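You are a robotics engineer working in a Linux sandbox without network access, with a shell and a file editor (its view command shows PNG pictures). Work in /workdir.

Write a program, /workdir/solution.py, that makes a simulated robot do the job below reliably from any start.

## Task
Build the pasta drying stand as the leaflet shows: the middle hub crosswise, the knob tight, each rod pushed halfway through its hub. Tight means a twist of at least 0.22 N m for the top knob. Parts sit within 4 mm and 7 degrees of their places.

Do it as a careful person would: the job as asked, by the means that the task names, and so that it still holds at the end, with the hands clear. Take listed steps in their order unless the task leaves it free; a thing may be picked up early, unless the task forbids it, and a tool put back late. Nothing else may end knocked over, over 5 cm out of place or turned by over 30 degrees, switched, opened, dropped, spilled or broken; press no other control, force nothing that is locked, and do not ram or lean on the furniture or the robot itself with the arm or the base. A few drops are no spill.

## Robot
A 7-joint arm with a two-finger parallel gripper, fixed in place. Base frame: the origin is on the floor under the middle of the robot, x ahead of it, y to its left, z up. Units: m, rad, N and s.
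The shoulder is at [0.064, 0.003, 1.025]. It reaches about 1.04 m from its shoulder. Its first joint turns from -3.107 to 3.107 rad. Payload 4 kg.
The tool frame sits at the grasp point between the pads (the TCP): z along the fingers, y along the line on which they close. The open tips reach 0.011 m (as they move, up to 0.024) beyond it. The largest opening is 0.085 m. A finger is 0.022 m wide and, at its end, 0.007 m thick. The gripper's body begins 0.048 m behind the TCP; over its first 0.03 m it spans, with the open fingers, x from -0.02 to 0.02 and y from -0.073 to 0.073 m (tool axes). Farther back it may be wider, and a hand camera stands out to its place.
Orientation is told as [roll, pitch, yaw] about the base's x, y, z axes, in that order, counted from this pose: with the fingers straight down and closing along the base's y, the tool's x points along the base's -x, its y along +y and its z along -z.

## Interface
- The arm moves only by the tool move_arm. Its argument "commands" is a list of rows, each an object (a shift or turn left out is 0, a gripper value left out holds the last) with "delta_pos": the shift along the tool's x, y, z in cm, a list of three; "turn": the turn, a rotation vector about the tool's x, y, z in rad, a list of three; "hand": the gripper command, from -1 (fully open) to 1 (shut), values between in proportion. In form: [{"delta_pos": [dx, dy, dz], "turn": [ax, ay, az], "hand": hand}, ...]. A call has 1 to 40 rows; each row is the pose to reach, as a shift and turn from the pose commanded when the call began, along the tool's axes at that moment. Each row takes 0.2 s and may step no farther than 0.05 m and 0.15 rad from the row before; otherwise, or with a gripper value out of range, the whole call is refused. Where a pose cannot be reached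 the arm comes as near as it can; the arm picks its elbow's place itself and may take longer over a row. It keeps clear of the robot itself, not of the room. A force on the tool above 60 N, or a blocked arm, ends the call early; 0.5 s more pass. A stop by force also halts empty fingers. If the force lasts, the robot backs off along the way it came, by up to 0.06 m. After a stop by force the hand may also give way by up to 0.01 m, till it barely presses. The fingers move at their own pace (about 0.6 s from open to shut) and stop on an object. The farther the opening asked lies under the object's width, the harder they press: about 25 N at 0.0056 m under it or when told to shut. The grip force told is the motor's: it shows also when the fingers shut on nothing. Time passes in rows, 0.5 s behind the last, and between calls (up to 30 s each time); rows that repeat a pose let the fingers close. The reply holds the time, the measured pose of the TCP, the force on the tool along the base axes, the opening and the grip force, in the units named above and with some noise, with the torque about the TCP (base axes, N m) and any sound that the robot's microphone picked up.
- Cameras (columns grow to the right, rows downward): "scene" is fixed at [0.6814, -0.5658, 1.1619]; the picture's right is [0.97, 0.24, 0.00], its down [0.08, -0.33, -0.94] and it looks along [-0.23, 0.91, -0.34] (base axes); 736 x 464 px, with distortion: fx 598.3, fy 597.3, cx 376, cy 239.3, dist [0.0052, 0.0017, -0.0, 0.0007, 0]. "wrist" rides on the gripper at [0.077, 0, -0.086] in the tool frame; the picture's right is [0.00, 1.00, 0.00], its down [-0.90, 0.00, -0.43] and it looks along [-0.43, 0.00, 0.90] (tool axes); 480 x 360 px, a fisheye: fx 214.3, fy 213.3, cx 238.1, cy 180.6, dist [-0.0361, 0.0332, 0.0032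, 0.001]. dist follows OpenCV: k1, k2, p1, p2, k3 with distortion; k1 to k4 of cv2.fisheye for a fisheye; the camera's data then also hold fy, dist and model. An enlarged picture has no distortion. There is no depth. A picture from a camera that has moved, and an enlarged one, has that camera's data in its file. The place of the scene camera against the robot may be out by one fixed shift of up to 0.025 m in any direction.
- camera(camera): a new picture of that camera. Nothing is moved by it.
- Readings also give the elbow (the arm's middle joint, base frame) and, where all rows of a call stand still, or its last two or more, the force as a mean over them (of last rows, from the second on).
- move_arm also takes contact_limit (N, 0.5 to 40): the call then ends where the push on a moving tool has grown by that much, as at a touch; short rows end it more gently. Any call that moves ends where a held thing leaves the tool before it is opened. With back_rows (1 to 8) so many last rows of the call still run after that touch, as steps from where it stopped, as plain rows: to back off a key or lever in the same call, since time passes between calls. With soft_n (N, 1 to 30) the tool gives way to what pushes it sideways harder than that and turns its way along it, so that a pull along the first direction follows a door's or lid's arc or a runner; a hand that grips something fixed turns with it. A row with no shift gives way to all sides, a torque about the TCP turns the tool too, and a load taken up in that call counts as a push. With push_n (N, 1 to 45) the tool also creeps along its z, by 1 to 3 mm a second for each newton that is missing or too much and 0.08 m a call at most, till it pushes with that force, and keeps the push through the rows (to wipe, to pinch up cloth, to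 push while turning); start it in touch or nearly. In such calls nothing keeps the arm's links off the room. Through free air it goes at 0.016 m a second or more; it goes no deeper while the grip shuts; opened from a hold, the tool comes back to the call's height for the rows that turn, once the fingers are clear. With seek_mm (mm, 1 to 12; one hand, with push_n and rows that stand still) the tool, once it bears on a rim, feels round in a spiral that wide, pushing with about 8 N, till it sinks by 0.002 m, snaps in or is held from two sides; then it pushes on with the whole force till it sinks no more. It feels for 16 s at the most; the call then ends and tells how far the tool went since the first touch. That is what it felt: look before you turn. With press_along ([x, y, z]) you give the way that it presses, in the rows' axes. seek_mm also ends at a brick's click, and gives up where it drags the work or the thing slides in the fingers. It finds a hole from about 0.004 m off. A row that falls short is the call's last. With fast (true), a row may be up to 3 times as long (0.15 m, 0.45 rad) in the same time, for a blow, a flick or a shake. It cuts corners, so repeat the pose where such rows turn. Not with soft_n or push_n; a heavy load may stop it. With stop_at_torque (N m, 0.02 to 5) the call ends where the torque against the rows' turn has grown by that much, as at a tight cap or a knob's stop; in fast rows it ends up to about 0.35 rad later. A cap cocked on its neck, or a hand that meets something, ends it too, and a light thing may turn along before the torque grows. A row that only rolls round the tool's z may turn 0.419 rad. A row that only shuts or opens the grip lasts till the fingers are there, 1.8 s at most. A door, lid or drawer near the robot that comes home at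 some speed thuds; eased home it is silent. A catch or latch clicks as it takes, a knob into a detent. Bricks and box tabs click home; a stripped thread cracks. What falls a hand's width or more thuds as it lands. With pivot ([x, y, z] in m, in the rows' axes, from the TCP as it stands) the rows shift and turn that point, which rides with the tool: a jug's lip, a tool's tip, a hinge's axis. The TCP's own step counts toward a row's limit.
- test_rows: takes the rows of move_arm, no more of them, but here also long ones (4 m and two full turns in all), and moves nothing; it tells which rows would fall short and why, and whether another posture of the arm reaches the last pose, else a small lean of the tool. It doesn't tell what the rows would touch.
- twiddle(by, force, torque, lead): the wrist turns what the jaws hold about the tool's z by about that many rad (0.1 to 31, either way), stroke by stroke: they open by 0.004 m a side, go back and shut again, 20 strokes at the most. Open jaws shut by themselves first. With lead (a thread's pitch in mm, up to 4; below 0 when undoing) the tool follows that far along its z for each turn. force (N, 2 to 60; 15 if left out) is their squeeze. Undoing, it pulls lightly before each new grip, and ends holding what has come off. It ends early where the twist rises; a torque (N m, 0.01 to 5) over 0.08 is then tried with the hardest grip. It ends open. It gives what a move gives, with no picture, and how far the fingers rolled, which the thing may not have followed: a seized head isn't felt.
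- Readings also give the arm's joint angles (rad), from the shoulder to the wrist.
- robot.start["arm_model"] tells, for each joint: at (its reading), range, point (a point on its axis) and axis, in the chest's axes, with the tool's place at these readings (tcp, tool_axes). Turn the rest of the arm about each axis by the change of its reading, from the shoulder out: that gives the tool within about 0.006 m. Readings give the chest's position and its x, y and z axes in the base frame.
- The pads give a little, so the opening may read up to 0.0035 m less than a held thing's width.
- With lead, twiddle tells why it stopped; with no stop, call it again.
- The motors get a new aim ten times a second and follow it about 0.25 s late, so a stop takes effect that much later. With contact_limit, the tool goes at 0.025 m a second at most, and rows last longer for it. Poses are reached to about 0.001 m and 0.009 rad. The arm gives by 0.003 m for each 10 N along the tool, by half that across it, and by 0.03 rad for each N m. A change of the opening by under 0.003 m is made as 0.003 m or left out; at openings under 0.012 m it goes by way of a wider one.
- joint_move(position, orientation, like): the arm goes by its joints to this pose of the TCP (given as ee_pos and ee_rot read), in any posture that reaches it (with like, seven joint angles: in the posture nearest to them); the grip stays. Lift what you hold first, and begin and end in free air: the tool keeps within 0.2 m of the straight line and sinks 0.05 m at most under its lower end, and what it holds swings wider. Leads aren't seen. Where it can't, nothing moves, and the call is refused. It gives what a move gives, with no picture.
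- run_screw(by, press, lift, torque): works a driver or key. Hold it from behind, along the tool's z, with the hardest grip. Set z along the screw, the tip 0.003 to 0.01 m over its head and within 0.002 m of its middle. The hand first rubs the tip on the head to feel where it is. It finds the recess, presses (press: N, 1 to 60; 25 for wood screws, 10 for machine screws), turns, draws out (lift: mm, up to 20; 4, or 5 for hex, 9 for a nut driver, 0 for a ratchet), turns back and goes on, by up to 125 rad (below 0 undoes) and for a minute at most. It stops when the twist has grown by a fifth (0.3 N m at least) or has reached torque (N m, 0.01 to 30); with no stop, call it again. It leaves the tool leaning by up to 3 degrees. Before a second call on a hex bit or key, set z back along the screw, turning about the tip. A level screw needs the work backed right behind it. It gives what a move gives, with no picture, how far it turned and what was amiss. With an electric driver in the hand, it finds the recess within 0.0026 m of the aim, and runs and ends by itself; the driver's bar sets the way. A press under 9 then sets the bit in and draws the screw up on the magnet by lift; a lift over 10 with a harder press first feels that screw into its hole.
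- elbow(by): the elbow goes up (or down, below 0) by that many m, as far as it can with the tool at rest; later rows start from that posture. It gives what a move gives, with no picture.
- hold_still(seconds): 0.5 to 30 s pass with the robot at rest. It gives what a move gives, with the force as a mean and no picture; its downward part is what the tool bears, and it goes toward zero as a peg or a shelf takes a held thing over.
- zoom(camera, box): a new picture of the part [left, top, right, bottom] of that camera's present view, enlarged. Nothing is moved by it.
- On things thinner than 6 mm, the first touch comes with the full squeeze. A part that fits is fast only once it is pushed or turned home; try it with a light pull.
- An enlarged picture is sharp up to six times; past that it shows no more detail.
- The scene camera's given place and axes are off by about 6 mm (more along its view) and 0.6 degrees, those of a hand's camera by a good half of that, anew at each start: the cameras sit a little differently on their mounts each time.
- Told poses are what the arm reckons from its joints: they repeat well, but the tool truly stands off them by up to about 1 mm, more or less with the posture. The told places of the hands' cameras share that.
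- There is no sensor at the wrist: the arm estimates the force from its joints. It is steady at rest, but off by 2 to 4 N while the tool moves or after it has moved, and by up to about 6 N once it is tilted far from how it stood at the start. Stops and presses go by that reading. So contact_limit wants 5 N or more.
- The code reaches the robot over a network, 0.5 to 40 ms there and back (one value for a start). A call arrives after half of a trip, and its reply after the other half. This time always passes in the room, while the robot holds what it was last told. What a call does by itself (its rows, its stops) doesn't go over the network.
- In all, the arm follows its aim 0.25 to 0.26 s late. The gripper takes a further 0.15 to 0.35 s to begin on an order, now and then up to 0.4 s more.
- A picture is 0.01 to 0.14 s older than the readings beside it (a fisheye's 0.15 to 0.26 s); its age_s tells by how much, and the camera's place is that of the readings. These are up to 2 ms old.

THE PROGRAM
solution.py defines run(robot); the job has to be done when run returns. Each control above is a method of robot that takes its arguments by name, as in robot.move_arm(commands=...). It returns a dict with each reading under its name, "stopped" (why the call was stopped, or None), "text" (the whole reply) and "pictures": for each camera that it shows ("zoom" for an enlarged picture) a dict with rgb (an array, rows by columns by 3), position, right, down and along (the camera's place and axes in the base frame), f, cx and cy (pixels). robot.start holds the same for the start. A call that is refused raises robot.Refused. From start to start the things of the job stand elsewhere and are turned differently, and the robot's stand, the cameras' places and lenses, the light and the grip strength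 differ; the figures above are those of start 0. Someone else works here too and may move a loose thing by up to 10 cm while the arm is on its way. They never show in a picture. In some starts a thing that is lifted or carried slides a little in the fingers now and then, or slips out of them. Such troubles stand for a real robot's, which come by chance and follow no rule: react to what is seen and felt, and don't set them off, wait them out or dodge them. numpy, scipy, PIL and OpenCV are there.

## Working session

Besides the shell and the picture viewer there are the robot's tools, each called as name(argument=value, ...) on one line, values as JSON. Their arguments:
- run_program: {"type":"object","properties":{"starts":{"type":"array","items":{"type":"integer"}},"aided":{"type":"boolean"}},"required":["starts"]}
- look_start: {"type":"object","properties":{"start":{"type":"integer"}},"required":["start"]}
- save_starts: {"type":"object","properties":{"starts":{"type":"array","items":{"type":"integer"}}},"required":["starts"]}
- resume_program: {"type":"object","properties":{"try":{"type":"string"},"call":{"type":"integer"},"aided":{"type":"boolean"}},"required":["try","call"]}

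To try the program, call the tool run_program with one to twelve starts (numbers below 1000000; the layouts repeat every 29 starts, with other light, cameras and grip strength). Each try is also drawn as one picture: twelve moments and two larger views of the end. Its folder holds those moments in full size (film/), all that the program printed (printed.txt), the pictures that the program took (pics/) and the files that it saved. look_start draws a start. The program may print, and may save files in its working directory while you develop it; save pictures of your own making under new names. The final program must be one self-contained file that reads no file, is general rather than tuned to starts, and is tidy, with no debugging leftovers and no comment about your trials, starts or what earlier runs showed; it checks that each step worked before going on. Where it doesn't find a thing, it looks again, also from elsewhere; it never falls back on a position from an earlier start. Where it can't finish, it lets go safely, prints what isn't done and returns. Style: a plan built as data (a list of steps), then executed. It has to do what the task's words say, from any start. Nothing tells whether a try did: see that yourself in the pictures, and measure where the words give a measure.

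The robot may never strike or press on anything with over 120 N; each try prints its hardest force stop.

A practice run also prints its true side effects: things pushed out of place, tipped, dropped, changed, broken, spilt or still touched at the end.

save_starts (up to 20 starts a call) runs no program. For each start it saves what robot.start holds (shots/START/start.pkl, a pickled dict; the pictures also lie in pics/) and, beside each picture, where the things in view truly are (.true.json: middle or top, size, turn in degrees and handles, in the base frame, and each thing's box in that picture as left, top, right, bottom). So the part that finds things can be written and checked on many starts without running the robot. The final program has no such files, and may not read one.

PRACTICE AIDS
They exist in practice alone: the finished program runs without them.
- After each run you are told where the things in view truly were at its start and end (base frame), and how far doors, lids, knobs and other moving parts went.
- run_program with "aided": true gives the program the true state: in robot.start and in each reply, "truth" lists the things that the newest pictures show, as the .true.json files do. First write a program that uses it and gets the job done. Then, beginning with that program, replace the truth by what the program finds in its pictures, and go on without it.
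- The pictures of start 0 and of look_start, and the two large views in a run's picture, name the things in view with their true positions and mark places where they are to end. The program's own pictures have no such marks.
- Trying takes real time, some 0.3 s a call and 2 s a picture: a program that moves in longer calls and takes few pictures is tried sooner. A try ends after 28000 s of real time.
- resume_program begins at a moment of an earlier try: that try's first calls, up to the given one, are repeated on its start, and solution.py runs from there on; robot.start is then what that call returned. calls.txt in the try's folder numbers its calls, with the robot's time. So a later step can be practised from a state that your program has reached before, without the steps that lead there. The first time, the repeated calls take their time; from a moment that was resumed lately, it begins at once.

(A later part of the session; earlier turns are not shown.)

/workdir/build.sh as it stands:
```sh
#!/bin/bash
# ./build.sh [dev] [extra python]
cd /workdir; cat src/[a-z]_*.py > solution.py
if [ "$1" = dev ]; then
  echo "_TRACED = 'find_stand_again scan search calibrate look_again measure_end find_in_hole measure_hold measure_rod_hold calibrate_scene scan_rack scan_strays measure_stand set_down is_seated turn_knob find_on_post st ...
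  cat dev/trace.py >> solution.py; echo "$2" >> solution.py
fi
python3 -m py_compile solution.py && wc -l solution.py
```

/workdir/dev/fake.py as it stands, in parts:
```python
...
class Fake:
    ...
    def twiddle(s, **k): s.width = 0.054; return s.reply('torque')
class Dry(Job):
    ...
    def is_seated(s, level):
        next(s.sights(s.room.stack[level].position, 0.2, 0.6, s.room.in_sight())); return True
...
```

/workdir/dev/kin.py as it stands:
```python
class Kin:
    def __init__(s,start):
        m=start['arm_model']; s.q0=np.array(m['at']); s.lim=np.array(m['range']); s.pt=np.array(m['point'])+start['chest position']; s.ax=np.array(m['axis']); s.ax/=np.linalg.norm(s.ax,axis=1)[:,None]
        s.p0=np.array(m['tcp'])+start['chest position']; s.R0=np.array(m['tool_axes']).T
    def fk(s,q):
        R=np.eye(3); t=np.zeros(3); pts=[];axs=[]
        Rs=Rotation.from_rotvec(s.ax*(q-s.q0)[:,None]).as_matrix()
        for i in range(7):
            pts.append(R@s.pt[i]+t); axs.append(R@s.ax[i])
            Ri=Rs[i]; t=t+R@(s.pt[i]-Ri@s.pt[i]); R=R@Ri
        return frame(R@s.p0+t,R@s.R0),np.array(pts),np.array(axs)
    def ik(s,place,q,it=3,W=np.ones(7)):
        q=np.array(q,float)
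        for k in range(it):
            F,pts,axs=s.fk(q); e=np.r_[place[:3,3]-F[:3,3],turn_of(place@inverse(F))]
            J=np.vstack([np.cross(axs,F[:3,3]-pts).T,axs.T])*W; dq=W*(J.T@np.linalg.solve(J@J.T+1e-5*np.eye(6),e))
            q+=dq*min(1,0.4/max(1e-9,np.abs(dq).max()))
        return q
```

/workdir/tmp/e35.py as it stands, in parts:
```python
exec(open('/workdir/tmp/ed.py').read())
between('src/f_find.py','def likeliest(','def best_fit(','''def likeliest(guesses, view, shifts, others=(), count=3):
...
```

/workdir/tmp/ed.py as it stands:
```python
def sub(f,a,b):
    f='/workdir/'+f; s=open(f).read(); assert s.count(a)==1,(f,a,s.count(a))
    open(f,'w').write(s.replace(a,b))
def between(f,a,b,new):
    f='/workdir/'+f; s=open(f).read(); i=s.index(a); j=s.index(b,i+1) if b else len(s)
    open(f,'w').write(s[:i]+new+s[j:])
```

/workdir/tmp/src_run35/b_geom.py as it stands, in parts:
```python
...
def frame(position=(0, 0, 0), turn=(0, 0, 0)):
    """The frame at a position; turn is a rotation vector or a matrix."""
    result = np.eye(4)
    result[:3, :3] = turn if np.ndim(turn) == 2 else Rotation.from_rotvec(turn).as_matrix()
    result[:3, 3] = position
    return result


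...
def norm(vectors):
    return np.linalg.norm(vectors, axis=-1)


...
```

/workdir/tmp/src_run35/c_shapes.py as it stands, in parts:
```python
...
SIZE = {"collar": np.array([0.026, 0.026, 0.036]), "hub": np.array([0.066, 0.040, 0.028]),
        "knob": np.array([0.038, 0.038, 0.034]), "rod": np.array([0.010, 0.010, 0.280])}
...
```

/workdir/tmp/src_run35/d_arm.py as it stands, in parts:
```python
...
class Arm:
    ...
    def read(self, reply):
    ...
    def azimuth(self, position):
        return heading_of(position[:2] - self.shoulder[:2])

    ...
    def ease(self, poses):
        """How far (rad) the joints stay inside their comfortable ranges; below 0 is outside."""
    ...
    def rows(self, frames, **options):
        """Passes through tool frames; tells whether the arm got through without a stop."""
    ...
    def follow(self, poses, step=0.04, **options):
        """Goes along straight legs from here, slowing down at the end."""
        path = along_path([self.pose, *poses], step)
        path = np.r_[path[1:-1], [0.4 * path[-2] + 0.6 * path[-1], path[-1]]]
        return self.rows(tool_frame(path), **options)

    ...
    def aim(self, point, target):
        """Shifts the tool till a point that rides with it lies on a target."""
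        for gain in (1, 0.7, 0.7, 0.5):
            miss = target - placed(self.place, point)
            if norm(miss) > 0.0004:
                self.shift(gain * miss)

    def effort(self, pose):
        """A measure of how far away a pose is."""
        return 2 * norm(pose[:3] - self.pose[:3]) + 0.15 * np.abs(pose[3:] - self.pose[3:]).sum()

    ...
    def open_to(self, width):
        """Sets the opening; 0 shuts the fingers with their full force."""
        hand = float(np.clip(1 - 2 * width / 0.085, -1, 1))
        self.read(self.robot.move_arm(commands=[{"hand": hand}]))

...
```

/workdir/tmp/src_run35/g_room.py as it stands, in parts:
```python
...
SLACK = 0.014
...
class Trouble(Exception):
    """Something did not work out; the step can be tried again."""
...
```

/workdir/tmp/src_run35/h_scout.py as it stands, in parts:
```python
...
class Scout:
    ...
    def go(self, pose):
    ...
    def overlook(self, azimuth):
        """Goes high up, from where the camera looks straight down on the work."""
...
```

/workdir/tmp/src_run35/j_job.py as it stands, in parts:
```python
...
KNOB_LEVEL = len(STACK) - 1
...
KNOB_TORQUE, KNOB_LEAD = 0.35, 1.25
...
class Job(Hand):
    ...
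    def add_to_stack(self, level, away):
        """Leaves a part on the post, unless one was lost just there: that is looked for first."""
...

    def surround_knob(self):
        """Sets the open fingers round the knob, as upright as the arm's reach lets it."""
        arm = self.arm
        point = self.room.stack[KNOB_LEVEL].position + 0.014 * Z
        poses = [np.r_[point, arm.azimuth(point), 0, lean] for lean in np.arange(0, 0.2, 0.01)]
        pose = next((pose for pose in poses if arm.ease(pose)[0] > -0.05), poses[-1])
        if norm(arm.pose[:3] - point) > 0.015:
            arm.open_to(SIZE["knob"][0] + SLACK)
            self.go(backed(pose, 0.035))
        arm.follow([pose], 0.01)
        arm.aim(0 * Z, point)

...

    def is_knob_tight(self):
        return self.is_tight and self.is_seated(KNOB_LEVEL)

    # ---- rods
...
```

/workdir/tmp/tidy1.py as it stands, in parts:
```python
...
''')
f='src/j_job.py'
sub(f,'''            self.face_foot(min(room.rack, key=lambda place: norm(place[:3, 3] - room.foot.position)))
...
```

```bash
cd /workdir && python3 - <<'EOF'
exec(open('/workdir/tmp/ed.py').read())
sub('src/d_arm.py', '''    def effort(self, pose):''', '''    def unwind(self):
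        """Rolls the tool about its fingers till its heading is the way that the arm points."""
        wound = self.pose[3] - self.azimuth(self.pose)
        self.rows([self.place @ frame(turn=share * wound * Z) for share in np.linspace(0, 1, 30)])

    def effort(self, pose):''')
between('src/j_job.py', '    def surround_knob(self):', '    def is_knob_tight(self):', '''    def knob_approach(self):
        """Poses that lead the fingers down round the knob, as upright as the reach lets them."""
        arm = self.arm
        point = self.room.stack[KNOB_LEVEL].position + 0.014 * Z
        poses = [np.r_[point, arm.azimuth(point), 0, lean] for lean in np.arange(0, 0.2, 0.005)]
        last = next((pose for pose in poses if arm.ease(pose)[0] > 0.03), poses[-1])
        return [last + np.r_[rise * Z, 0, 0, lean] for rise, lean in ((0.045, 0.22), (0, 0))]

    def turn_knob(self):
        """Turns the knob on by some turns, if the fingers find it; notes whether it resists."""
        arm, (above, around) = self.arm, self.knob_approach()
        if norm(arm.pose[:3] - around[:3]) > 0.015:
            arm.open_to(SIZE["knob"][0] + SLACK)
            self.go(above)
        arm.follow([around], 0.01)
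        arm.aim(0 * Z, around[:3])
        arm.open_to(0)
        if arm.width < SIZE["knob"][0] - 0.005:
            self.room.stack.pop()
            arm.open_to(SIZE["knob"][0] + SLACK)
            arm.follow([above])
            raise Trouble("the knob is not on the post")
        arm.read(self.robot.twiddle(by=31, force=15, torque=KNOB_TORQUE, lead=KNOB_LEAD))
        self.is_tight = "torque" in (arm.stopped or "")
        arm.unwind()

    def screw_knob(self):
        if len(self.room.stack) == KNOB_LEVEL:
            self.add_to_stack(KNOB_LEVEL, 0)
        for _ in range(6):
            self.turn_knob()
            if self.is_tight:
                break
        self.arm.follow(self.knob_approach()[:1])
        self.overlook(self.arm.azimuth(self.arm.pose))

''')
sub('src/j_job.py', '''        return self.is_tight and self.is_seated(KNOB_LEVEL)
''', '''        if self.is_tight and not self.is_seated(KNOB_LEVEL):
            raise StandMoved
        return self.is_tight
''')
EOF
cat tmp/ed.py; grep -n "def knob_approach" -A45 src/j_job.py; cat dev/fake.py | head -80
```

```text
def sub(f,a,b):
    f='/workdir/'+f; s=open(f).read(); assert s.count(a)==1,(f,a,s.count(a))
    open(f,'w').write(s.replace(a,b))
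def between(f,a,b,new):
    f='/workdir/'+f; s=open(f).read(); i=s.index(a); j=s.index(b,i+1) if b else len(s)
    open(f,'w').write(s[:i]+new+s[j:])
143:    def knob_approach(self):
144-        """Poses that lead the fingers down round the knob, as upright as the reach lets them."""
145-        arm = self.arm
146-        point = self.room.stack[KNOB_LEVEL].position + 0.014 * Z
147-        poses = [np.r_[point, arm.azimuth(point), 0, lean] for lean in np.arange(0, 0.2, 0.005)]
148-        last = next((pose for pose in poses if arm.ease(pose)[0] > 0.03), poses[-1])
149-        return [last + np.r_[rise * Z, 0, 0, lean] for rise, lean in ((0.045, 0.22), (0, 0))]
150-
151-    def turn_knob(self):
152-        """Turns the knob on by some turns, if the fingers find it; notes whether it resists."""
153-        arm, (above, around) = self.arm, self.knob_approach()
154-        if norm(arm.pose[:3] - around[:3]) > 0.015:
155-            arm.open_to(SIZE["knob"][0] + SLACK)
156-            self.go(above)
157-        arm.follow([around], 0.01)
158-        arm.aim(0 * Z, around[:3])
159-        arm.open_to(0)
160-        if arm.width < SIZE["knob"][0] - 0.005:
161-            self.room.stack.pop()
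162-            arm.open_to(SIZE["knob"][0] + SLACK)
163-            arm.follow([above])
164-            raise Trouble("the knob is not on the post")
165-        arm.read(self.robot.twiddle(by=31, force=15, torque=KNOB_TORQUE, lead=KNOB_LEAD))
166-        self.is_tight = "torque" in (arm.stopped or "")
167-        arm.unwind()
168-
169-    def screw_knob(self):
170-        if len(self.room.stack) == KNOB_LEVEL:
171-            self.add_to_stack(KNOB_LEVEL, 0)
172-        for _ in range(6):
173-            self.turn_knob()
174-            if self.is_tight:
175-                break
176-        self.arm.follow(self.knob_approach()[:1])
177-        self.overlook(self.arm.azimuth(self.arm.pose))
178-
179-    def is_knob_tight(self):
180-        if self.is_tight and not self.is_seated(KNOB_LEVEL):
181-            raise StandMoved
182-        return self.is_tight
183-
184-    # ---- rods
185-
186-    def hole(self, level, side):
187-        return placed(self.room.stack[level].place, side * HOLE_OFFSET * X)
188-
# kinematic dry run of the planner on the true layouts
import sys, json, pickle, time
exec(open('/workdir/dev/lib.py').read())
exec(open('/workdir/dev/kin.py').read())
class Fake:
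    class Refused(Exception): pass
    def __init__(s, n):
        s.start = pickle.load(open(f'/workdir/shots/{n}/start.pkl','rb')); s.arm = Arm(s); s.place = s.arm.place; s.width = 0.085; s.rows = 0; s.job = None
        s.K = Kin(s.start); s.q = s.K.ik(s.place, s.arm.joints); s.q3 = 0; s.short = 0; s.swings = []; s.lim = 9
    def reply(s, stopped=None):
        return {'ee_pos': s.place[:3,3], 'ee_rot': Rotation.from_matrix(s.place[:3,:3] @ READING_ZERO).as_euler('xyz'), 'grip_width': s.width, 'joint angles': s.q.copy(), 'stopped': stopped}
    def move_arm(s, commands, **k):
        base = s.place; prev = np.eye(4)
        for c in commands:
            st = frame(np.array(c.get('delta_pos', [0,0,0]))/100, c.get('turn', [0,0,0])); d = inverse(prev) @ st
            assert norm(d[:3,3]) <= 0.05 and norm(turn_of(d)) <= 0.15, d
            q = s.K.ik(base @ prev @ frame(d[:3,3]/2, turn_of(d)/2), s.q, 2); q = s.K.ik(base @ st, q, 2); prev = st
            m = np.minimum(q - s.K.lim[:,0], s.K.lim[:,1] - q)
            if s.swings: s.lim = min(s.lim, m.min()); s.q3 = max(s.q3, abs(q[2]))
            if m.min() < -0.03: s.short += 1; print('  short', q, tool_pose(base@st)); break
            s.q = q; s.place = base @ st; s.rows += 1
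            if 'hand' in c: s.width = (1 - c['hand']) * 0.0425 or s.job.next_width
        return s.reply()
    def hold_still(s, seconds): return s.reply()
    def joint_move(s, position, orientation, like):
        s.place = frame(position, Rotation.from_euler('xyz', orientation).as_matrix() @ READING_ZERO); q = s.K.ik(s.place, like, 6)
        d = max(norm(placed(s.K.fk(x)[0], [[0,0,0],[.16,0,0],[-.12,0,0]]) - placed(s.place, [[0,0,0],[.16,0,0],[-.12,0,0]])).max() for x in np.linspace(s.q, q, 7)[1:])
        s.swings.append('%.1f:%d/%d' % (s.q[2], 1000*d, 1000*min(9, s.job.room.gaps(s.job.arm.pose)[0] if s.job.room.foot else 9))); s.q = q
        return s.reply()
    def elbow(s, by):
        top = s.arm.posture(s.place[None])[1][0][2]; s.nel += 1
        for _ in range(80):
            F, pts, axs = s.K.fk(s.q)
            if pts[3][2] > top - 0.006: break
            J = np.vstack([np.cross(axs, F[:3,3]-pts).T, axs.T]); n = np.linalg.svd(J)[2][-1]
            q = max((s.K.ik(s.place, s.q + k*n, 1) for k in (0.05, -0.05)), key=lambda q: s.K.fk(q)[1][3][2])
            if s.K.fk(q)[1][3][2] < pts[3][2]: break
            s.q = q
        return s.reply()
    nel = 0
    def twiddle(s, **k): s.width = 0.054; return s.reply('torque')
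class Dry(Job):
    def find_stand(s):
        r = s.room; T = s.T; s.overlook(0.8)
        r.foot = true_things(T, 'foot')[0]; yaw = heading_of(r.foot.place[:3,0]); yaw += round((s.arm.azimuth(r.foot.position) - yaw) / QUARTER) * QUARTER
        r.foot.place = frame(r.foot.position, yaw*Z)
        rods = true_things(T, 'rod'); u = toward(-np.pi/4); c = np.mean([x.position for x in rods], 0)
        b = c - 0.27*u; b[2] = 0.752; r.board = Thing('board', frame(b, -np.pi/4*Z)); r.tops = [r.board, Thing('table', r.board.place)]
        v = toward(np.pi/4); l = b + 0.165*v + LEAF*u; l[2] = 0.7455
        r.leaflet = Thing('leaflet', frame(l, -np.pi/4*Z) @ frame(turn=-0.523*X))
        tops, r.tops = r.tops, []
        for lean, turn in CALIBRATION:
            pose = s.arm.pose_of(tool_frame(np.r_[r.foot.position + STUD_TOP * Z, s.arm.azimuth(r.foot.position), 0, lean]) @ frame(-0.06 * Z, turn * Z))
            if s.arm.ease(pose)[0] > 0: s.go(pose)
        r.tops = tops; s.n = 0; s.scan = lambda: None
        lengthwise = [placed(r.board.place, [x, 0, 0]) for x in (-0.25, 0, 0.25)]
        for spot in sorted(lengthwise, key=lambda spot: norm(spot - s.arm.pose[:3])): next(s.sights(spot, 0.42, 0, r.in_sight()))
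        r.loose = [t for t in true_things(T) if t.kind in ('collar','hub','knob')] + [Thing('rod', rod_frame(x.position, v)) for x in rods]
    def search(s, kinds): pass
    def look_again(s, part): return True
    def close_on(s, g):
        s.next_width = g.width; s.out.append('%s[%d,%d,w%d,d%d%s]' % (g.part.kind[0], np.degrees(g.pose[3]), np.degrees(g.pose[5]), g.width*1000, round(norm(g.hold[:3,3])*1000), '')); Job.close_on(s, g)
    def measure_hold(s, *a): pass
    measure_rod_hold = calibrate_scene = measure_hold
    def measure_stand(s): pass
    def measure_hub(s, level): return s.room.stack[level].moved()
    def measure_end(s, rod): return True
    def knob_gap(s): return 0
    def set_down(s, *a): s.out.append('SETDOWN'); Job.set_down(s, *a)
    def is_seated(s, level):
        next(s.sights(s.room.stack[level].position, 0.2, 0.6, s.room.in_sight())); return True
    def release(s, *a, **k):
        s.out.append('>(%d,%d,%d)' % tuple(np.degrees(s.arm.pose[3:]))); return Job.release(s, *a, **k)
TRIES = 2; LEAF = 0.0; QUIET = int(__import__("os").environ.get("Q",1))
PLAN = [p._replace(check=getattr(Dry, p.check.__name__)) for p in PLAN]
if __name__ == '__main__':
  for n in map(int, sys.argv[1:]):
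    f = Fake(n); j = f.job = Dry(f); j.out = []; j.T = json.load(open(f'/workdir/shots/{n}/pics/000_scene.true.json'))['things']; t = time.time()
    ok = all(j.carry_out(step) or print('FAILED', step.what) for step in PLAN)
    print(n, ok, f.rows, '%.0fs' % (time.time() - t), 'q3 %.2f lim %.2f short %d el %d' % (f.q3, f.lim, f.short, f.nel), ' '.join(f.swings[1:]), '' if QUIET else ' '.join(j.out).replace(' >', '>') if len(sys.argv) < 5 or not ok else (len(j.out), j.out.count('SETDOWN'), [o for o in j.out if o[0]=='r' and ',25,' not in o and ',26,' not in o or o[0]=='>' and ',0,' not in o]), flush=True)
```

```bash
cd /workdir && ./build.sh && python3 dev/fake.py 13 27 4 0 && awk 'length>100' src/*.py && ./build.sh dev
```

```text
2003 solution.py
13 True 1658 17s q3 0.55 lim 0.13 short 0 el 8 -0.4:3/55 0.4:3/60 0.4:7/74 -0.2:0/85 0.4:4/28 0.3:1/85 
27 True 1795 37s q3 0.91 lim 0.06 short 0 el 17 -0.4:1/50 0.6:4/79 0.4:6/83 0.6:1/48 0.4:7/90 -0.1:0/86 0.4:0/44 0.4:5/43 -0.8:1/36 0.5:1/29 -0.4:4/91 0.4:5/42 -0.4:4/37 0.4:0/28 0.4:1/50 0.5:1/61 -0.8:34/82 
4 True 1664 19s q3 0.84 lim 0.19 short 0 el 18 -0.4:3/63 0.4:4/63 0.4:4/63 -0.4:8/56 -0.4:6/66 0.4:4/51 0.6:61/83 0.7:20/61 -0.4:5/81 0.4:3/81 -0.4:4/41 -0.1:0/91 0.4:1/74 0.4:0/39 0.2:0/91 
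0 True 1700 25s q3 0.69 lim 0.08 short 0 el 10 0.4:2/63 -0.5:7/90 0.5:4/26 -0.4:1/94 -0.1:0/96 0.4:0/36 0.5:7/101 0.6:3/90 -0.4:0/85 0.4:2/96 
2092 solution.py
```

run_program(starts=[216,245,274,303,207,236,265,294], aided=true)

```text
start 216: the program ran to its end; ended at 1087 s after 683 calls; force stops 0; side effects: none; picture: runs/036_start216/film.png
truly, at the start (base frame, m): marble foot middle [0.417, 0.555, 0.89], turned -36.0 degrees; collar middle [0.231, 0.57, 0.77], turned 125.0 degrees; hub middle [0.108, 0.637, 0.766], turned -40.0 degrees; collar middle [0.268, 0.523, 0.77], turned -43.0 degrees; hub middle [0.207, 0.712, 0.766], turned 113.0 degrees; collar middle [0.242, 0.64, 0.77], turned -47.0 degrees; hub middle [0.239, 0.796, 0.766], turned 163.0 degrees; drying rod middle [0.509, 0.383, 0.771], turned -45.0 degrees; drying rod middle [0.535, 0.357, 0.771], turned -45.0 degrees; drying rod middle [0.561, 0.331, 0.771], turned -45.0 degrees; drying rod middle [0.587, 0.304, 0.771], turned -45.0 degrees; drying rod middle [0.613, 0.278, 0.771], turned -45.0 degrees; drying rod middle [0.639, 0.252, 0.771], turned -45.0 degrees; top knob middle [0.256, 0.464, 0.769], turned 112.0 degrees; pasta board middle [0.383, 0.509, 0.756], turned -45.0 degrees
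truly, at the end (base frame, m): marble foot middle [0.417, 0.555, 0.89], turned -36.0 degrees; collar middle [0.417, 0.555, 0.84], turned 53.0 degrees; hub middle [0.417, 0.555, 0.936], turned -126.0 degrees; collar middle [0.417, 0.556, 0.904], turned -36.0 degrees; hub middle [0.416, 0.555, 0.872], turned 140.0 degrees; collar middle [0.416, 0.556, 0.968], turned -36.0 degrees; hub middle [0.416, 0.555, 1.0], turned 144.0 degrees; drying rod middle [0.401, 0.568, 0.871], turned -40.0 degrees; drying rod middle [0.432, 0.542, 0.871], turned -39.0 degrees; drying rod middle [0.429, 0.572, 0.935], turned 55.0 degrees; drying rod middle [0.406, 0.54, 0.935], turned 54.0 degrees; drying rod middle [0.4, 0.566, 0.999], turned -35.0 degrees; drying rod middle [0.432, 0.542, 0.999], turned -37.0 degrees; top knob middle [0.417, 0.555, 1.031], turned 74.0 degrees
The stand is built.

start 245: the program ran to its end; ended at 1089 s after 688 calls; force stops 0; side effects: none; picture: runs/036_start245/film.png
truly, at the start (base frame, m): marble foot middle [0.417, 0.555, 0.89], turned -36.0 degrees; collar middle [0.231, 0.57, 0.77], turned 125.0 degrees; hub middle [0.108, 0.637, 0.766], turned -40.0 degrees; collar middle [0.268, 0.523, 0.77], turned -43.0 degrees; hub middle [0.207, 0.712, 0.766], turned 113.0 degrees; collar middle [0.242, 0.64, 0.77], turned -47.0 degrees; hub middle [0.239, 0.796, 0.766], turned 163.0 degrees; drying rod middle [0.509, 0.383, 0.771], turned -45.0 degrees; drying rod middle [0.535, 0.357, 0.771], turned -45.0 degrees; drying rod middle [0.561, 0.331, 0.771], turned -45.0 degrees; drying rod middle [0.587, 0.304, 0.771], turned -45.0 degrees; drying rod middle [0.613, 0.278, 0.771], turned -45.0 degrees; drying rod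 middle [0.639, 0.252, 0.771], turned -45.0 degrees; top knob middle [0.256, 0.464, 0.769], turned 112.0 degrees; pasta board middle [0.383, 0.509, 0.756], turned -45.0 degrees
truly, at the end (base frame, m): marble foot middle [0.417, 0.556, 0.89], turned -36.0 degrees; collar middle [0.417, 0.555, 0.84], turned 54.0 degrees; hub middle [0.417, 0.556, 0.936], turned -126.0 degrees; collar middle [0.416, 0.555, 0.904], turned -36.0 degrees; hub middle [0.416, 0.555, 0.872], turned 144.0 degrees; collar middle [0.417, 0.556, 0.968], turned -36.0 degrees; hub middle [0.417, 0.556, 1.0], turned 144.0 degrees; drying rod middle [0.4, 0.566, 0.871], turned -35.0 degrees; drying rod middle [0.432, 0.544, 0.871], turned -36.0 degrees; drying rod middle [0.429, 0.572, 0.935], turned 55.0 degrees; drying rod middle [0.405, 0.54, 0.935], turned 55.0 degrees; drying rod middle [0.4, 0.567, 0.999], turned -36.0 degrees; drying rod middle [0.433, 0.544, 0.999], turned -37.0 degrees; top knob middle [0.417, 0.556, 1.031], turned 75.0 degrees
The stand is built.

start 274: the program ran to its end; ended at 1090 s after 696 calls; force stops 0; side effects: none; picture: runs/036_start274/film.png
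truly, at the start (base frame, m): marble foot middle [0.417, 0.555, 0.89], turned -36.0 degrees; collar middle [0.231, 0.57, 0.77], turned 125.0 degrees; hub middle [0.108, 0.637, 0.766], turned -40.0 degrees; collar middle [0.268, 0.523, 0.77], turned -43.0 degrees; hub middle [0.207, 0.712, 0.766], turned 113.0 degrees; collar middle [0.242, 0.64, 0.77], turned -47.0 degrees; hub middle [0.239, 0.796, 0.766], turned 163.0 degrees; drying rod middle [0.509, 0.383, 0.771], turned -45.0 degrees; drying rod middle [0.535, 0.357, 0.771], turned -45.0 degrees; drying rod middle [0.561, 0.331, 0.771], turned -45.0 degrees; drying rod middle [0.587, 0.304, 0.771], turned -45.0 degrees; drying rod middle [0.613, 0.278, 0.771], turned -45.0 degrees; drying rod middle [0.639, 0.252, 0.771], turned -45.0 degrees; top knob middle [0.256, 0.464, 0.769], turned 112.0 degrees
truly, at the end (base frame, m): marble foot middle [0.416, 0.555, 0.89], turned -36.0 degrees; collar middle [0.416, 0.555, 0.84], turned 54.0 degrees; hub middle [0.416, 0.555, 0.936], turned -125.0 degrees; collar middle [0.416, 0.555, 0.968], turned 54.0 degrees; hub middle [0.416, 0.555, 0.872], turned 144.0 degrees; collar middle [0.416, 0.555, 0.904], turned -36.0 degrees; hub middle [0.416, 0.555, 1.0], turned 144.0 degrees; drying rod middle [0.4, 0.567, 0.871], turned -36.0 degrees; drying rod middle [0.432, 0.543, 0.871], turned -36.0 degrees; drying rod middle [0.427, 0.572, 0.935], turned 55.0 degrees; drying rod middle [0.404, 0.539, 0.935], turned 55.0 degrees; drying rod middle [0.4, 0.566, 0.999], turned -35.0 degrees; drying rod middle [0.432, 0.542, 0.999], turned -36.0 degrees; top knob middle [0.416, 0.555, 1.031], turned 74.0 degrees
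The stand is built.

start 303: the program ran to its end; ended at 1113 s after 712 calls; force stops 0; side effects: none; picture: runs/036_start303/film.png
truly, at the start (base frame, m): marble foot middle [0.417, 0.555, 0.89], turned -36.0 degrees; collar middle [0.231, 0.57, 0.77], turned 125.0 degrees; hub middle [0.108, 0.637, 0.766], turned -40.0 degrees; collar middle [0.268, 0.523, 0.77], turned -43.0 degrees; hub middle [0.207, 0.712, 0.766], turned 113.0 degrees; collar middle [0.242, 0.64, 0.77], turned -47.0 degrees; hub middle [0.239, 0.796, 0.766], turned 163.0 degrees; drying rod middle [0.509, 0.383, 0.771], turned -45.0 degrees; drying rod middle [0.535, 0.357, 0.771], turned -45.0 degrees; drying rod middle [0.561, 0.331, 0.771], turned -45.0 degrees; drying rod middle [0.587, 0.304, 0.771], turned -45.0 degrees; drying rod middle [0.613, 0.278, 0.771], turned -45.0 degrees; drying rod middle [0.639, 0.252, 0.771], turned -45.0 degrees; top knob middle [0.256, 0.464, 0.769], turned 112.0 degrees; pasta board middle [0.383, 0.509, 0.756], turned -45.0 degrees
truly, at the end (base frame, m): marble foot middle [0.415, 0.556, 0.89], turned -37.0 degrees; collar middle [0.415, 0.556, 0.84], turned 52.0 degrees; hub middle [0.415, 0.556, 0.936], turned -127.0 degrees; collar middle [0.415, 0.556, 0.904], turned -36.0 degrees; hub middle [0.416, 0.556, 0.872], turned 140.0 degrees; collar middle [0.415, 0.556, 0.968], turned -38.0 degrees; hub middle [0.415, 0.557, 1.0], turned 142.0 degrees; drying rod middle [0.4, 0.568, 0.871], turned -40.0 degrees; drying rod middle [0.431, 0.543, 0.871], turned -41.0 degrees; drying rod middle [0.428, 0.572, 0.935], turned 53.0 degrees; drying rod middle [0.403, 0.539, 0.935], turned 53.0 degrees; drying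 rod middle [0.4, 0.568, 0.999], turned -38.0 degrees; drying rod middle [0.432, 0.544, 0.999], turned -37.0 degrees; top knob middle [0.415, 0.556, 1.031], turned 28.0 degrees
push the second rod of the middle hub halfway through: the part slipped out of the fingers
The stand is built.

start 207: the program ran to its end; ended at 1104 s after 684 calls; force stops 0; side effects: none; picture: runs/036_start207/film.png
truly, at the start (base frame, m): marble foot middle [0.484, 0.487, 0.89], turned 38.0 degrees; collar middle [0.393, 0.365, 0.77], turned 7.0 degrees; hub middle [0.161, 0.534, 0.766], turned 102.0 degrees; collar middle [0.543, 0.362, 0.77], turned -47.0 degrees; hub middle [0.251, 0.626, 0.766], turned -46.0 degrees; collar middle [0.171, 0.639, 0.77], turned -42.0 degrees; hub middle [0.354, 0.667, 0.766], turned 119.0 degrees; drying rod middle [0.589, 0.309, 0.771], turned -45.0 degrees; drying rod middle [0.615, 0.283, 0.771], turned -45.0 degrees; drying rod middle [0.641, 0.257, 0.771], turned -45.0 degrees; drying rod middle [0.668, 0.231, 0.771], turned -45.0 degrees; drying rod middle [0.694, 0.204, 0.771], turned -45.0 degrees; drying rod middle [0.72, 0.178, 0.771], turned -45.0 degrees; top knob middle [0.304, 0.453, 0.769], turned -51.0 degrees; pasta board middle [0.463, 0.435, 0.756], turned -45.0 degrees
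truly, at the end (base frame, m): marble foot middle [0.484, 0.487, 0.89], turned 38.0 degrees; collar middle [0.485, 0.487, 0.84], turned -52.0 degrees; hub middle [0.484, 0.487, 0.936], turned 38.0 degrees; collar middle [0.485, 0.487, 0.904], turned -52.0 degrees; hub middle [0.484, 0.487, 0.872], turned -51.0 degrees; collar middle [0.485, 0.487, 0.968], turned -52.0 degrees; hub middle [0.484, 0.487, 1.0], turned 128.0 degrees; drying rod middle [0.472, 0.502, 0.871], turned -50.0 degrees; drying rod middle [0.496, 0.472, 0.871], turned -51.0 degrees; drying rod middle [0.5, 0.499, 0.935], turned 38.0 degrees; drying rod middle [0.468, 0.475, 0.935], turned 38.0 degrees; drying rod middle [0.471, 0.502, 0.999], turned -51.0 degrees; drying rod middle [0.496, 0.47, 0.999], turned -53.0 degrees; top knob middle [0.484, 0.487, 1.031], turned -78.0 degrees
put the lowest hub on the post: the part slipped out of the fingers
The stand is built.

start 236: the program ran to its end; ended at 1108 s after 701 calls; force stops 0; side effects: none; picture: runs/036_start236/film.png
truly, at the start (base frame, m): marble foot middle [0.484, 0.487, 0.89], turned 38.0 degrees; collar middle [0.393, 0.365, 0.77], turned 7.0 degrees; hub middle [0.161, 0.534, 0.766], turned 102.0 degrees; collar middle [0.543, 0.362, 0.77], turned -48.0 degrees; hub middle [0.251, 0.626, 0.766], turned -46.0 degrees; collar middle [0.171, 0.639, 0.77], turned -42.0 degrees; hub middle [0.354, 0.667, 0.766], turned 119.0 degrees; drying rod middle [0.589, 0.309, 0.771], turned -45.0 degrees; drying rod middle [0.615, 0.283, 0.771], turned -45.0 degrees; drying rod middle [0.641, 0.257, 0.771], turned -45.0 degrees; drying rod middle [0.668, 0.231, 0.771], turned -45.0 degrees; drying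 rod middle [0.694, 0.204, 0.771], turned -45.0 degrees; drying rod middle [0.72, 0.178, 0.771], turned -45.0 degrees; top knob middle [0.304, 0.453, 0.769], turned -51.0 degrees; pasta board middle [0.463, 0.435, 0.756], turned -45.0 degrees
truly, at the end (base frame, m): marble foot middle [0.484, 0.487, 0.89], turned 38.0 degrees; collar middle [0.484, 0.487, 0.904], turned -53.0 degrees; hub middle [0.484, 0.487, 0.936], turned 38.0 degrees; collar middle [0.485, 0.487, 0.84], turned -53.0 degrees; hub middle [0.485, 0.487, 1.0], turned -52.0 degrees; collar middle [0.485, 0.487, 0.968], turned -52.0 degrees; hub middle [0.484, 0.487, 0.872], turned 127.0 degrees; drying rod middle [0.473, 0.503, 0.871], turned -53.0 degrees; drying rod middle [0.495, 0.471, 0.871], turned -54.0 degrees; drying rod middle [0.5, 0.5, 0.935], turned 38.0 degrees; drying rod middle [0.469, 0.476, 0.935], turned 38.0 degrees; drying rod middle [0.472, 0.502, 0.999], turned -52.0 degrees; drying rod middle [0.497, 0.47, 0.999], turned -52.0 degrees; top knob middle [0.484, 0.487, 1.031], turned -76.0 degrees
The stand is built.

start 265: the program ran to its end; ended at 1214 s after 757 calls; force stops 0; side effects: none; picture: runs/036_start265/film.png
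truly, at the start (base frame, m): marble foot middle [0.484, 0.487, 0.89], turned 38.0 degrees; collar middle [0.393, 0.365, 0.77], turned 7.0 degrees; hub middle [0.161, 0.534, 0.766], turned 102.0 degrees; collar middle [0.543, 0.362, 0.77], turned -48.0 degrees; hub middle [0.251, 0.626, 0.766], turned -46.0 degrees; collar middle [0.171, 0.639, 0.77], turned -42.0 degrees; hub middle [0.354, 0.667, 0.766], turned 119.0 degrees; drying rod middle [0.589, 0.309, 0.771], turned -45.0 degrees; drying rod middle [0.615, 0.283, 0.771], turned -45.0 degrees; drying rod middle [0.641, 0.257, 0.771], turned -45.0 degrees; drying rod middle [0.668, 0.231, 0.771], turned -45.0 degrees; drying rod middle [0.694, 0.204, 0.771], turned -45.0 degrees; drying rod middle [0.72, 0.178, 0.771], turned -45.0 degrees; top knob middle [0.304, 0.453, 0.769], turned -51.0 degrees; pasta board middle [0.463, 0.435, 0.756], turned -45.0 degrees
truly, at the end (base frame, m): marble foot middle [0.484, 0.487, 0.89], turned 38.0 degrees; collar middle [0.484, 0.487, 0.904], turned -53.0 degrees; hub middle [0.485, 0.487, 0.936], turned 39.0 degrees; collar middle [0.484, 0.487, 0.84], turned -52.0 degrees; hub middle [0.484, 0.487, 1.0], turned -52.0 degrees; collar middle [0.485, 0.487, 0.968], turned 128.0 degrees; hub middle [0.484, 0.488, 0.872], turned 127.0 degrees; drying rod middle [0.472, 0.503, 0.871], turned -52.0 degrees; drying rod middle [0.496, 0.471, 0.871], turned -53.0 degrees; drying rod middle [0.5, 0.5, 0.935], turned 39.0 degrees; drying rod middle [0.469, 0.474, 0.935], turned 39.0 degrees; drying rod middle [0.472, 0.503, 0.999], turned -53.0 degrees; drying rod middle [0.496, 0.471, 0.999], turned -52.0 degrees; top knob middle [0.484, 0.487, 1.031], turned -86.0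 degrees
put the third collar on the post: the part slipped out of the fingers
The stand is built.

start 294: the program ran to its end; ended at 1085 s after 674 calls; force stops 0; side effects: none; picture: runs/036_start294/film.png
truly, at the start (base frame, m): marble foot middle [0.484, 0.487, 0.89], turned 38.0 degrees; collar middle [0.393, 0.365, 0.77], turned 7.0 degrees; hub middle [0.161, 0.534, 0.766], turned 102.0 degrees; collar middle [0.543, 0.362, 0.77], turned -48.0 degrees; hub middle [0.251, 0.626, 0.766], turned -46.0 degrees; collar middle [0.171, 0.639, 0.77], turned -42.0 degrees; hub middle [0.354, 0.667, 0.766], turned 119.0 degrees; drying rod middle [0.589, 0.309, 0.771], turned -45.0 degrees; drying rod middle [0.615, 0.283, 0.771], turned -45.0 degrees; drying rod middle [0.641, 0.257, 0.771], turned -45.0 degrees; drying rod middle [0.668, 0.231, 0.771], turned -45.0 degrees; drying rod middle [0.694, 0.204, 0.771], turned -45.0 degrees; drying rod middle [0.72, 0.178, 0.771], turned -45.0 degrees; top knob middle [0.304, 0.453, 0.769], turned -51.0 degrees
truly, at the end (base frame, m): marble foot middle [0.485, 0.487, 0.89], turned 38.0 degrees; collar middle [0.485, 0.487, 0.84], turned 39.0 degrees; hub middle [0.485, 0.488, 1.0], turned 127.0 degrees; collar middle [0.484, 0.487, 0.904], turned -52.0 degrees; hub middle [0.484, 0.487, 0.936], turned -142.0 degrees; collar middle [0.484, 0.488, 0.968], turned -52.0 degrees; hub middle [0.485, 0.487, 0.872], turned 128.0 degrees; drying rod middle [0.474, 0.503, 0.871], turned -52.0 degrees; drying rod middle [0.497, 0.471, 0.871], turned -53.0 degrees; drying rod middle [0.501, 0.499, 0.935], turned 38.0 degrees; drying rod middle [0.469, 0.474, 0.935], turned 38.0 degrees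; drying rod middle [0.473, 0.503, 0.999], turned -52.0 degrees; drying rod middle [0.497, 0.473, 0.999], turned -53.0 degrees; top knob middle [0.485, 0.487, 1.031], turned -108.0 degrees
The stand is built.
```

```bash
cd /workdir && ls runs/036_start216 && ls tmp/*.py dev/*.py && cat tmp/s4.py
```

```text
calls.txt
film
film.png
log.txt
pics
printed.txt
q.txt
solution.py
views.pkl
dev/collect1.py
dev/data.py
dev/dbg.py
dev/disc.py
dev/drop.py
dev/drop2.py
dev/fake.py
dev/kin.py
dev/lib.py
dev/rec.py
dev/trace.py
tmp/a1.py
tmp/c1.py
tmp/c2.py
tmp/d1.py
tmp/d2.py
tmp/d3.py
tmp/d4.py
tmp/e31.py
tmp/e32.py
tmp/e33.py
tmp/e34.py
tmp/e35.py
tmp/ed.py
tmp/f27.py
tmp/k.py
tmp/k2.py
tmp/k3.py
tmp/k4.py
tmp/mast.py
tmp/probe1.py
tmp/q5.py
tmp/real_slips.py
tmp/s1.py
tmp/s2.py
tmp/s3.py
tmp/s4.py
tmp/s5.py
tmp/s6.py
tmp/s7.py
tmp/s8.py
tmp/st.py
tmp/st2.py
tmp/t.py
tmp/t1.py
tmp/t2.py
tmp/t3.py
tmp/t4.py
tmp/t5.py
tmp/t6.py
tmp/t7.py
tmp/t8.py
tmp/t9.py
tmp/tidy1.py
tmp/unused.py
tmp/v1.py
tmp/v2.py
tmp/v3.py
tmp/v4.py
tmp/v5.py
tmp/v6.py
import sys,re
for r in sys.argv[1:]:
    print('==',r)
    L=open(f'/workdir/runs/{r}/log.txt').read().split('\n')
    for i,l in enumerate(L):
        if 'DROP' in l or 'TROUBLE' in l and 'slipped' not in l or 'set_down' in l or ('close_on rod' in l and int(re.search(r'\[ *\d+ +-?\d+ +(\d+)',l).group(1))<850): print(re.sub(r'\s+',' ',l)[:110])
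```

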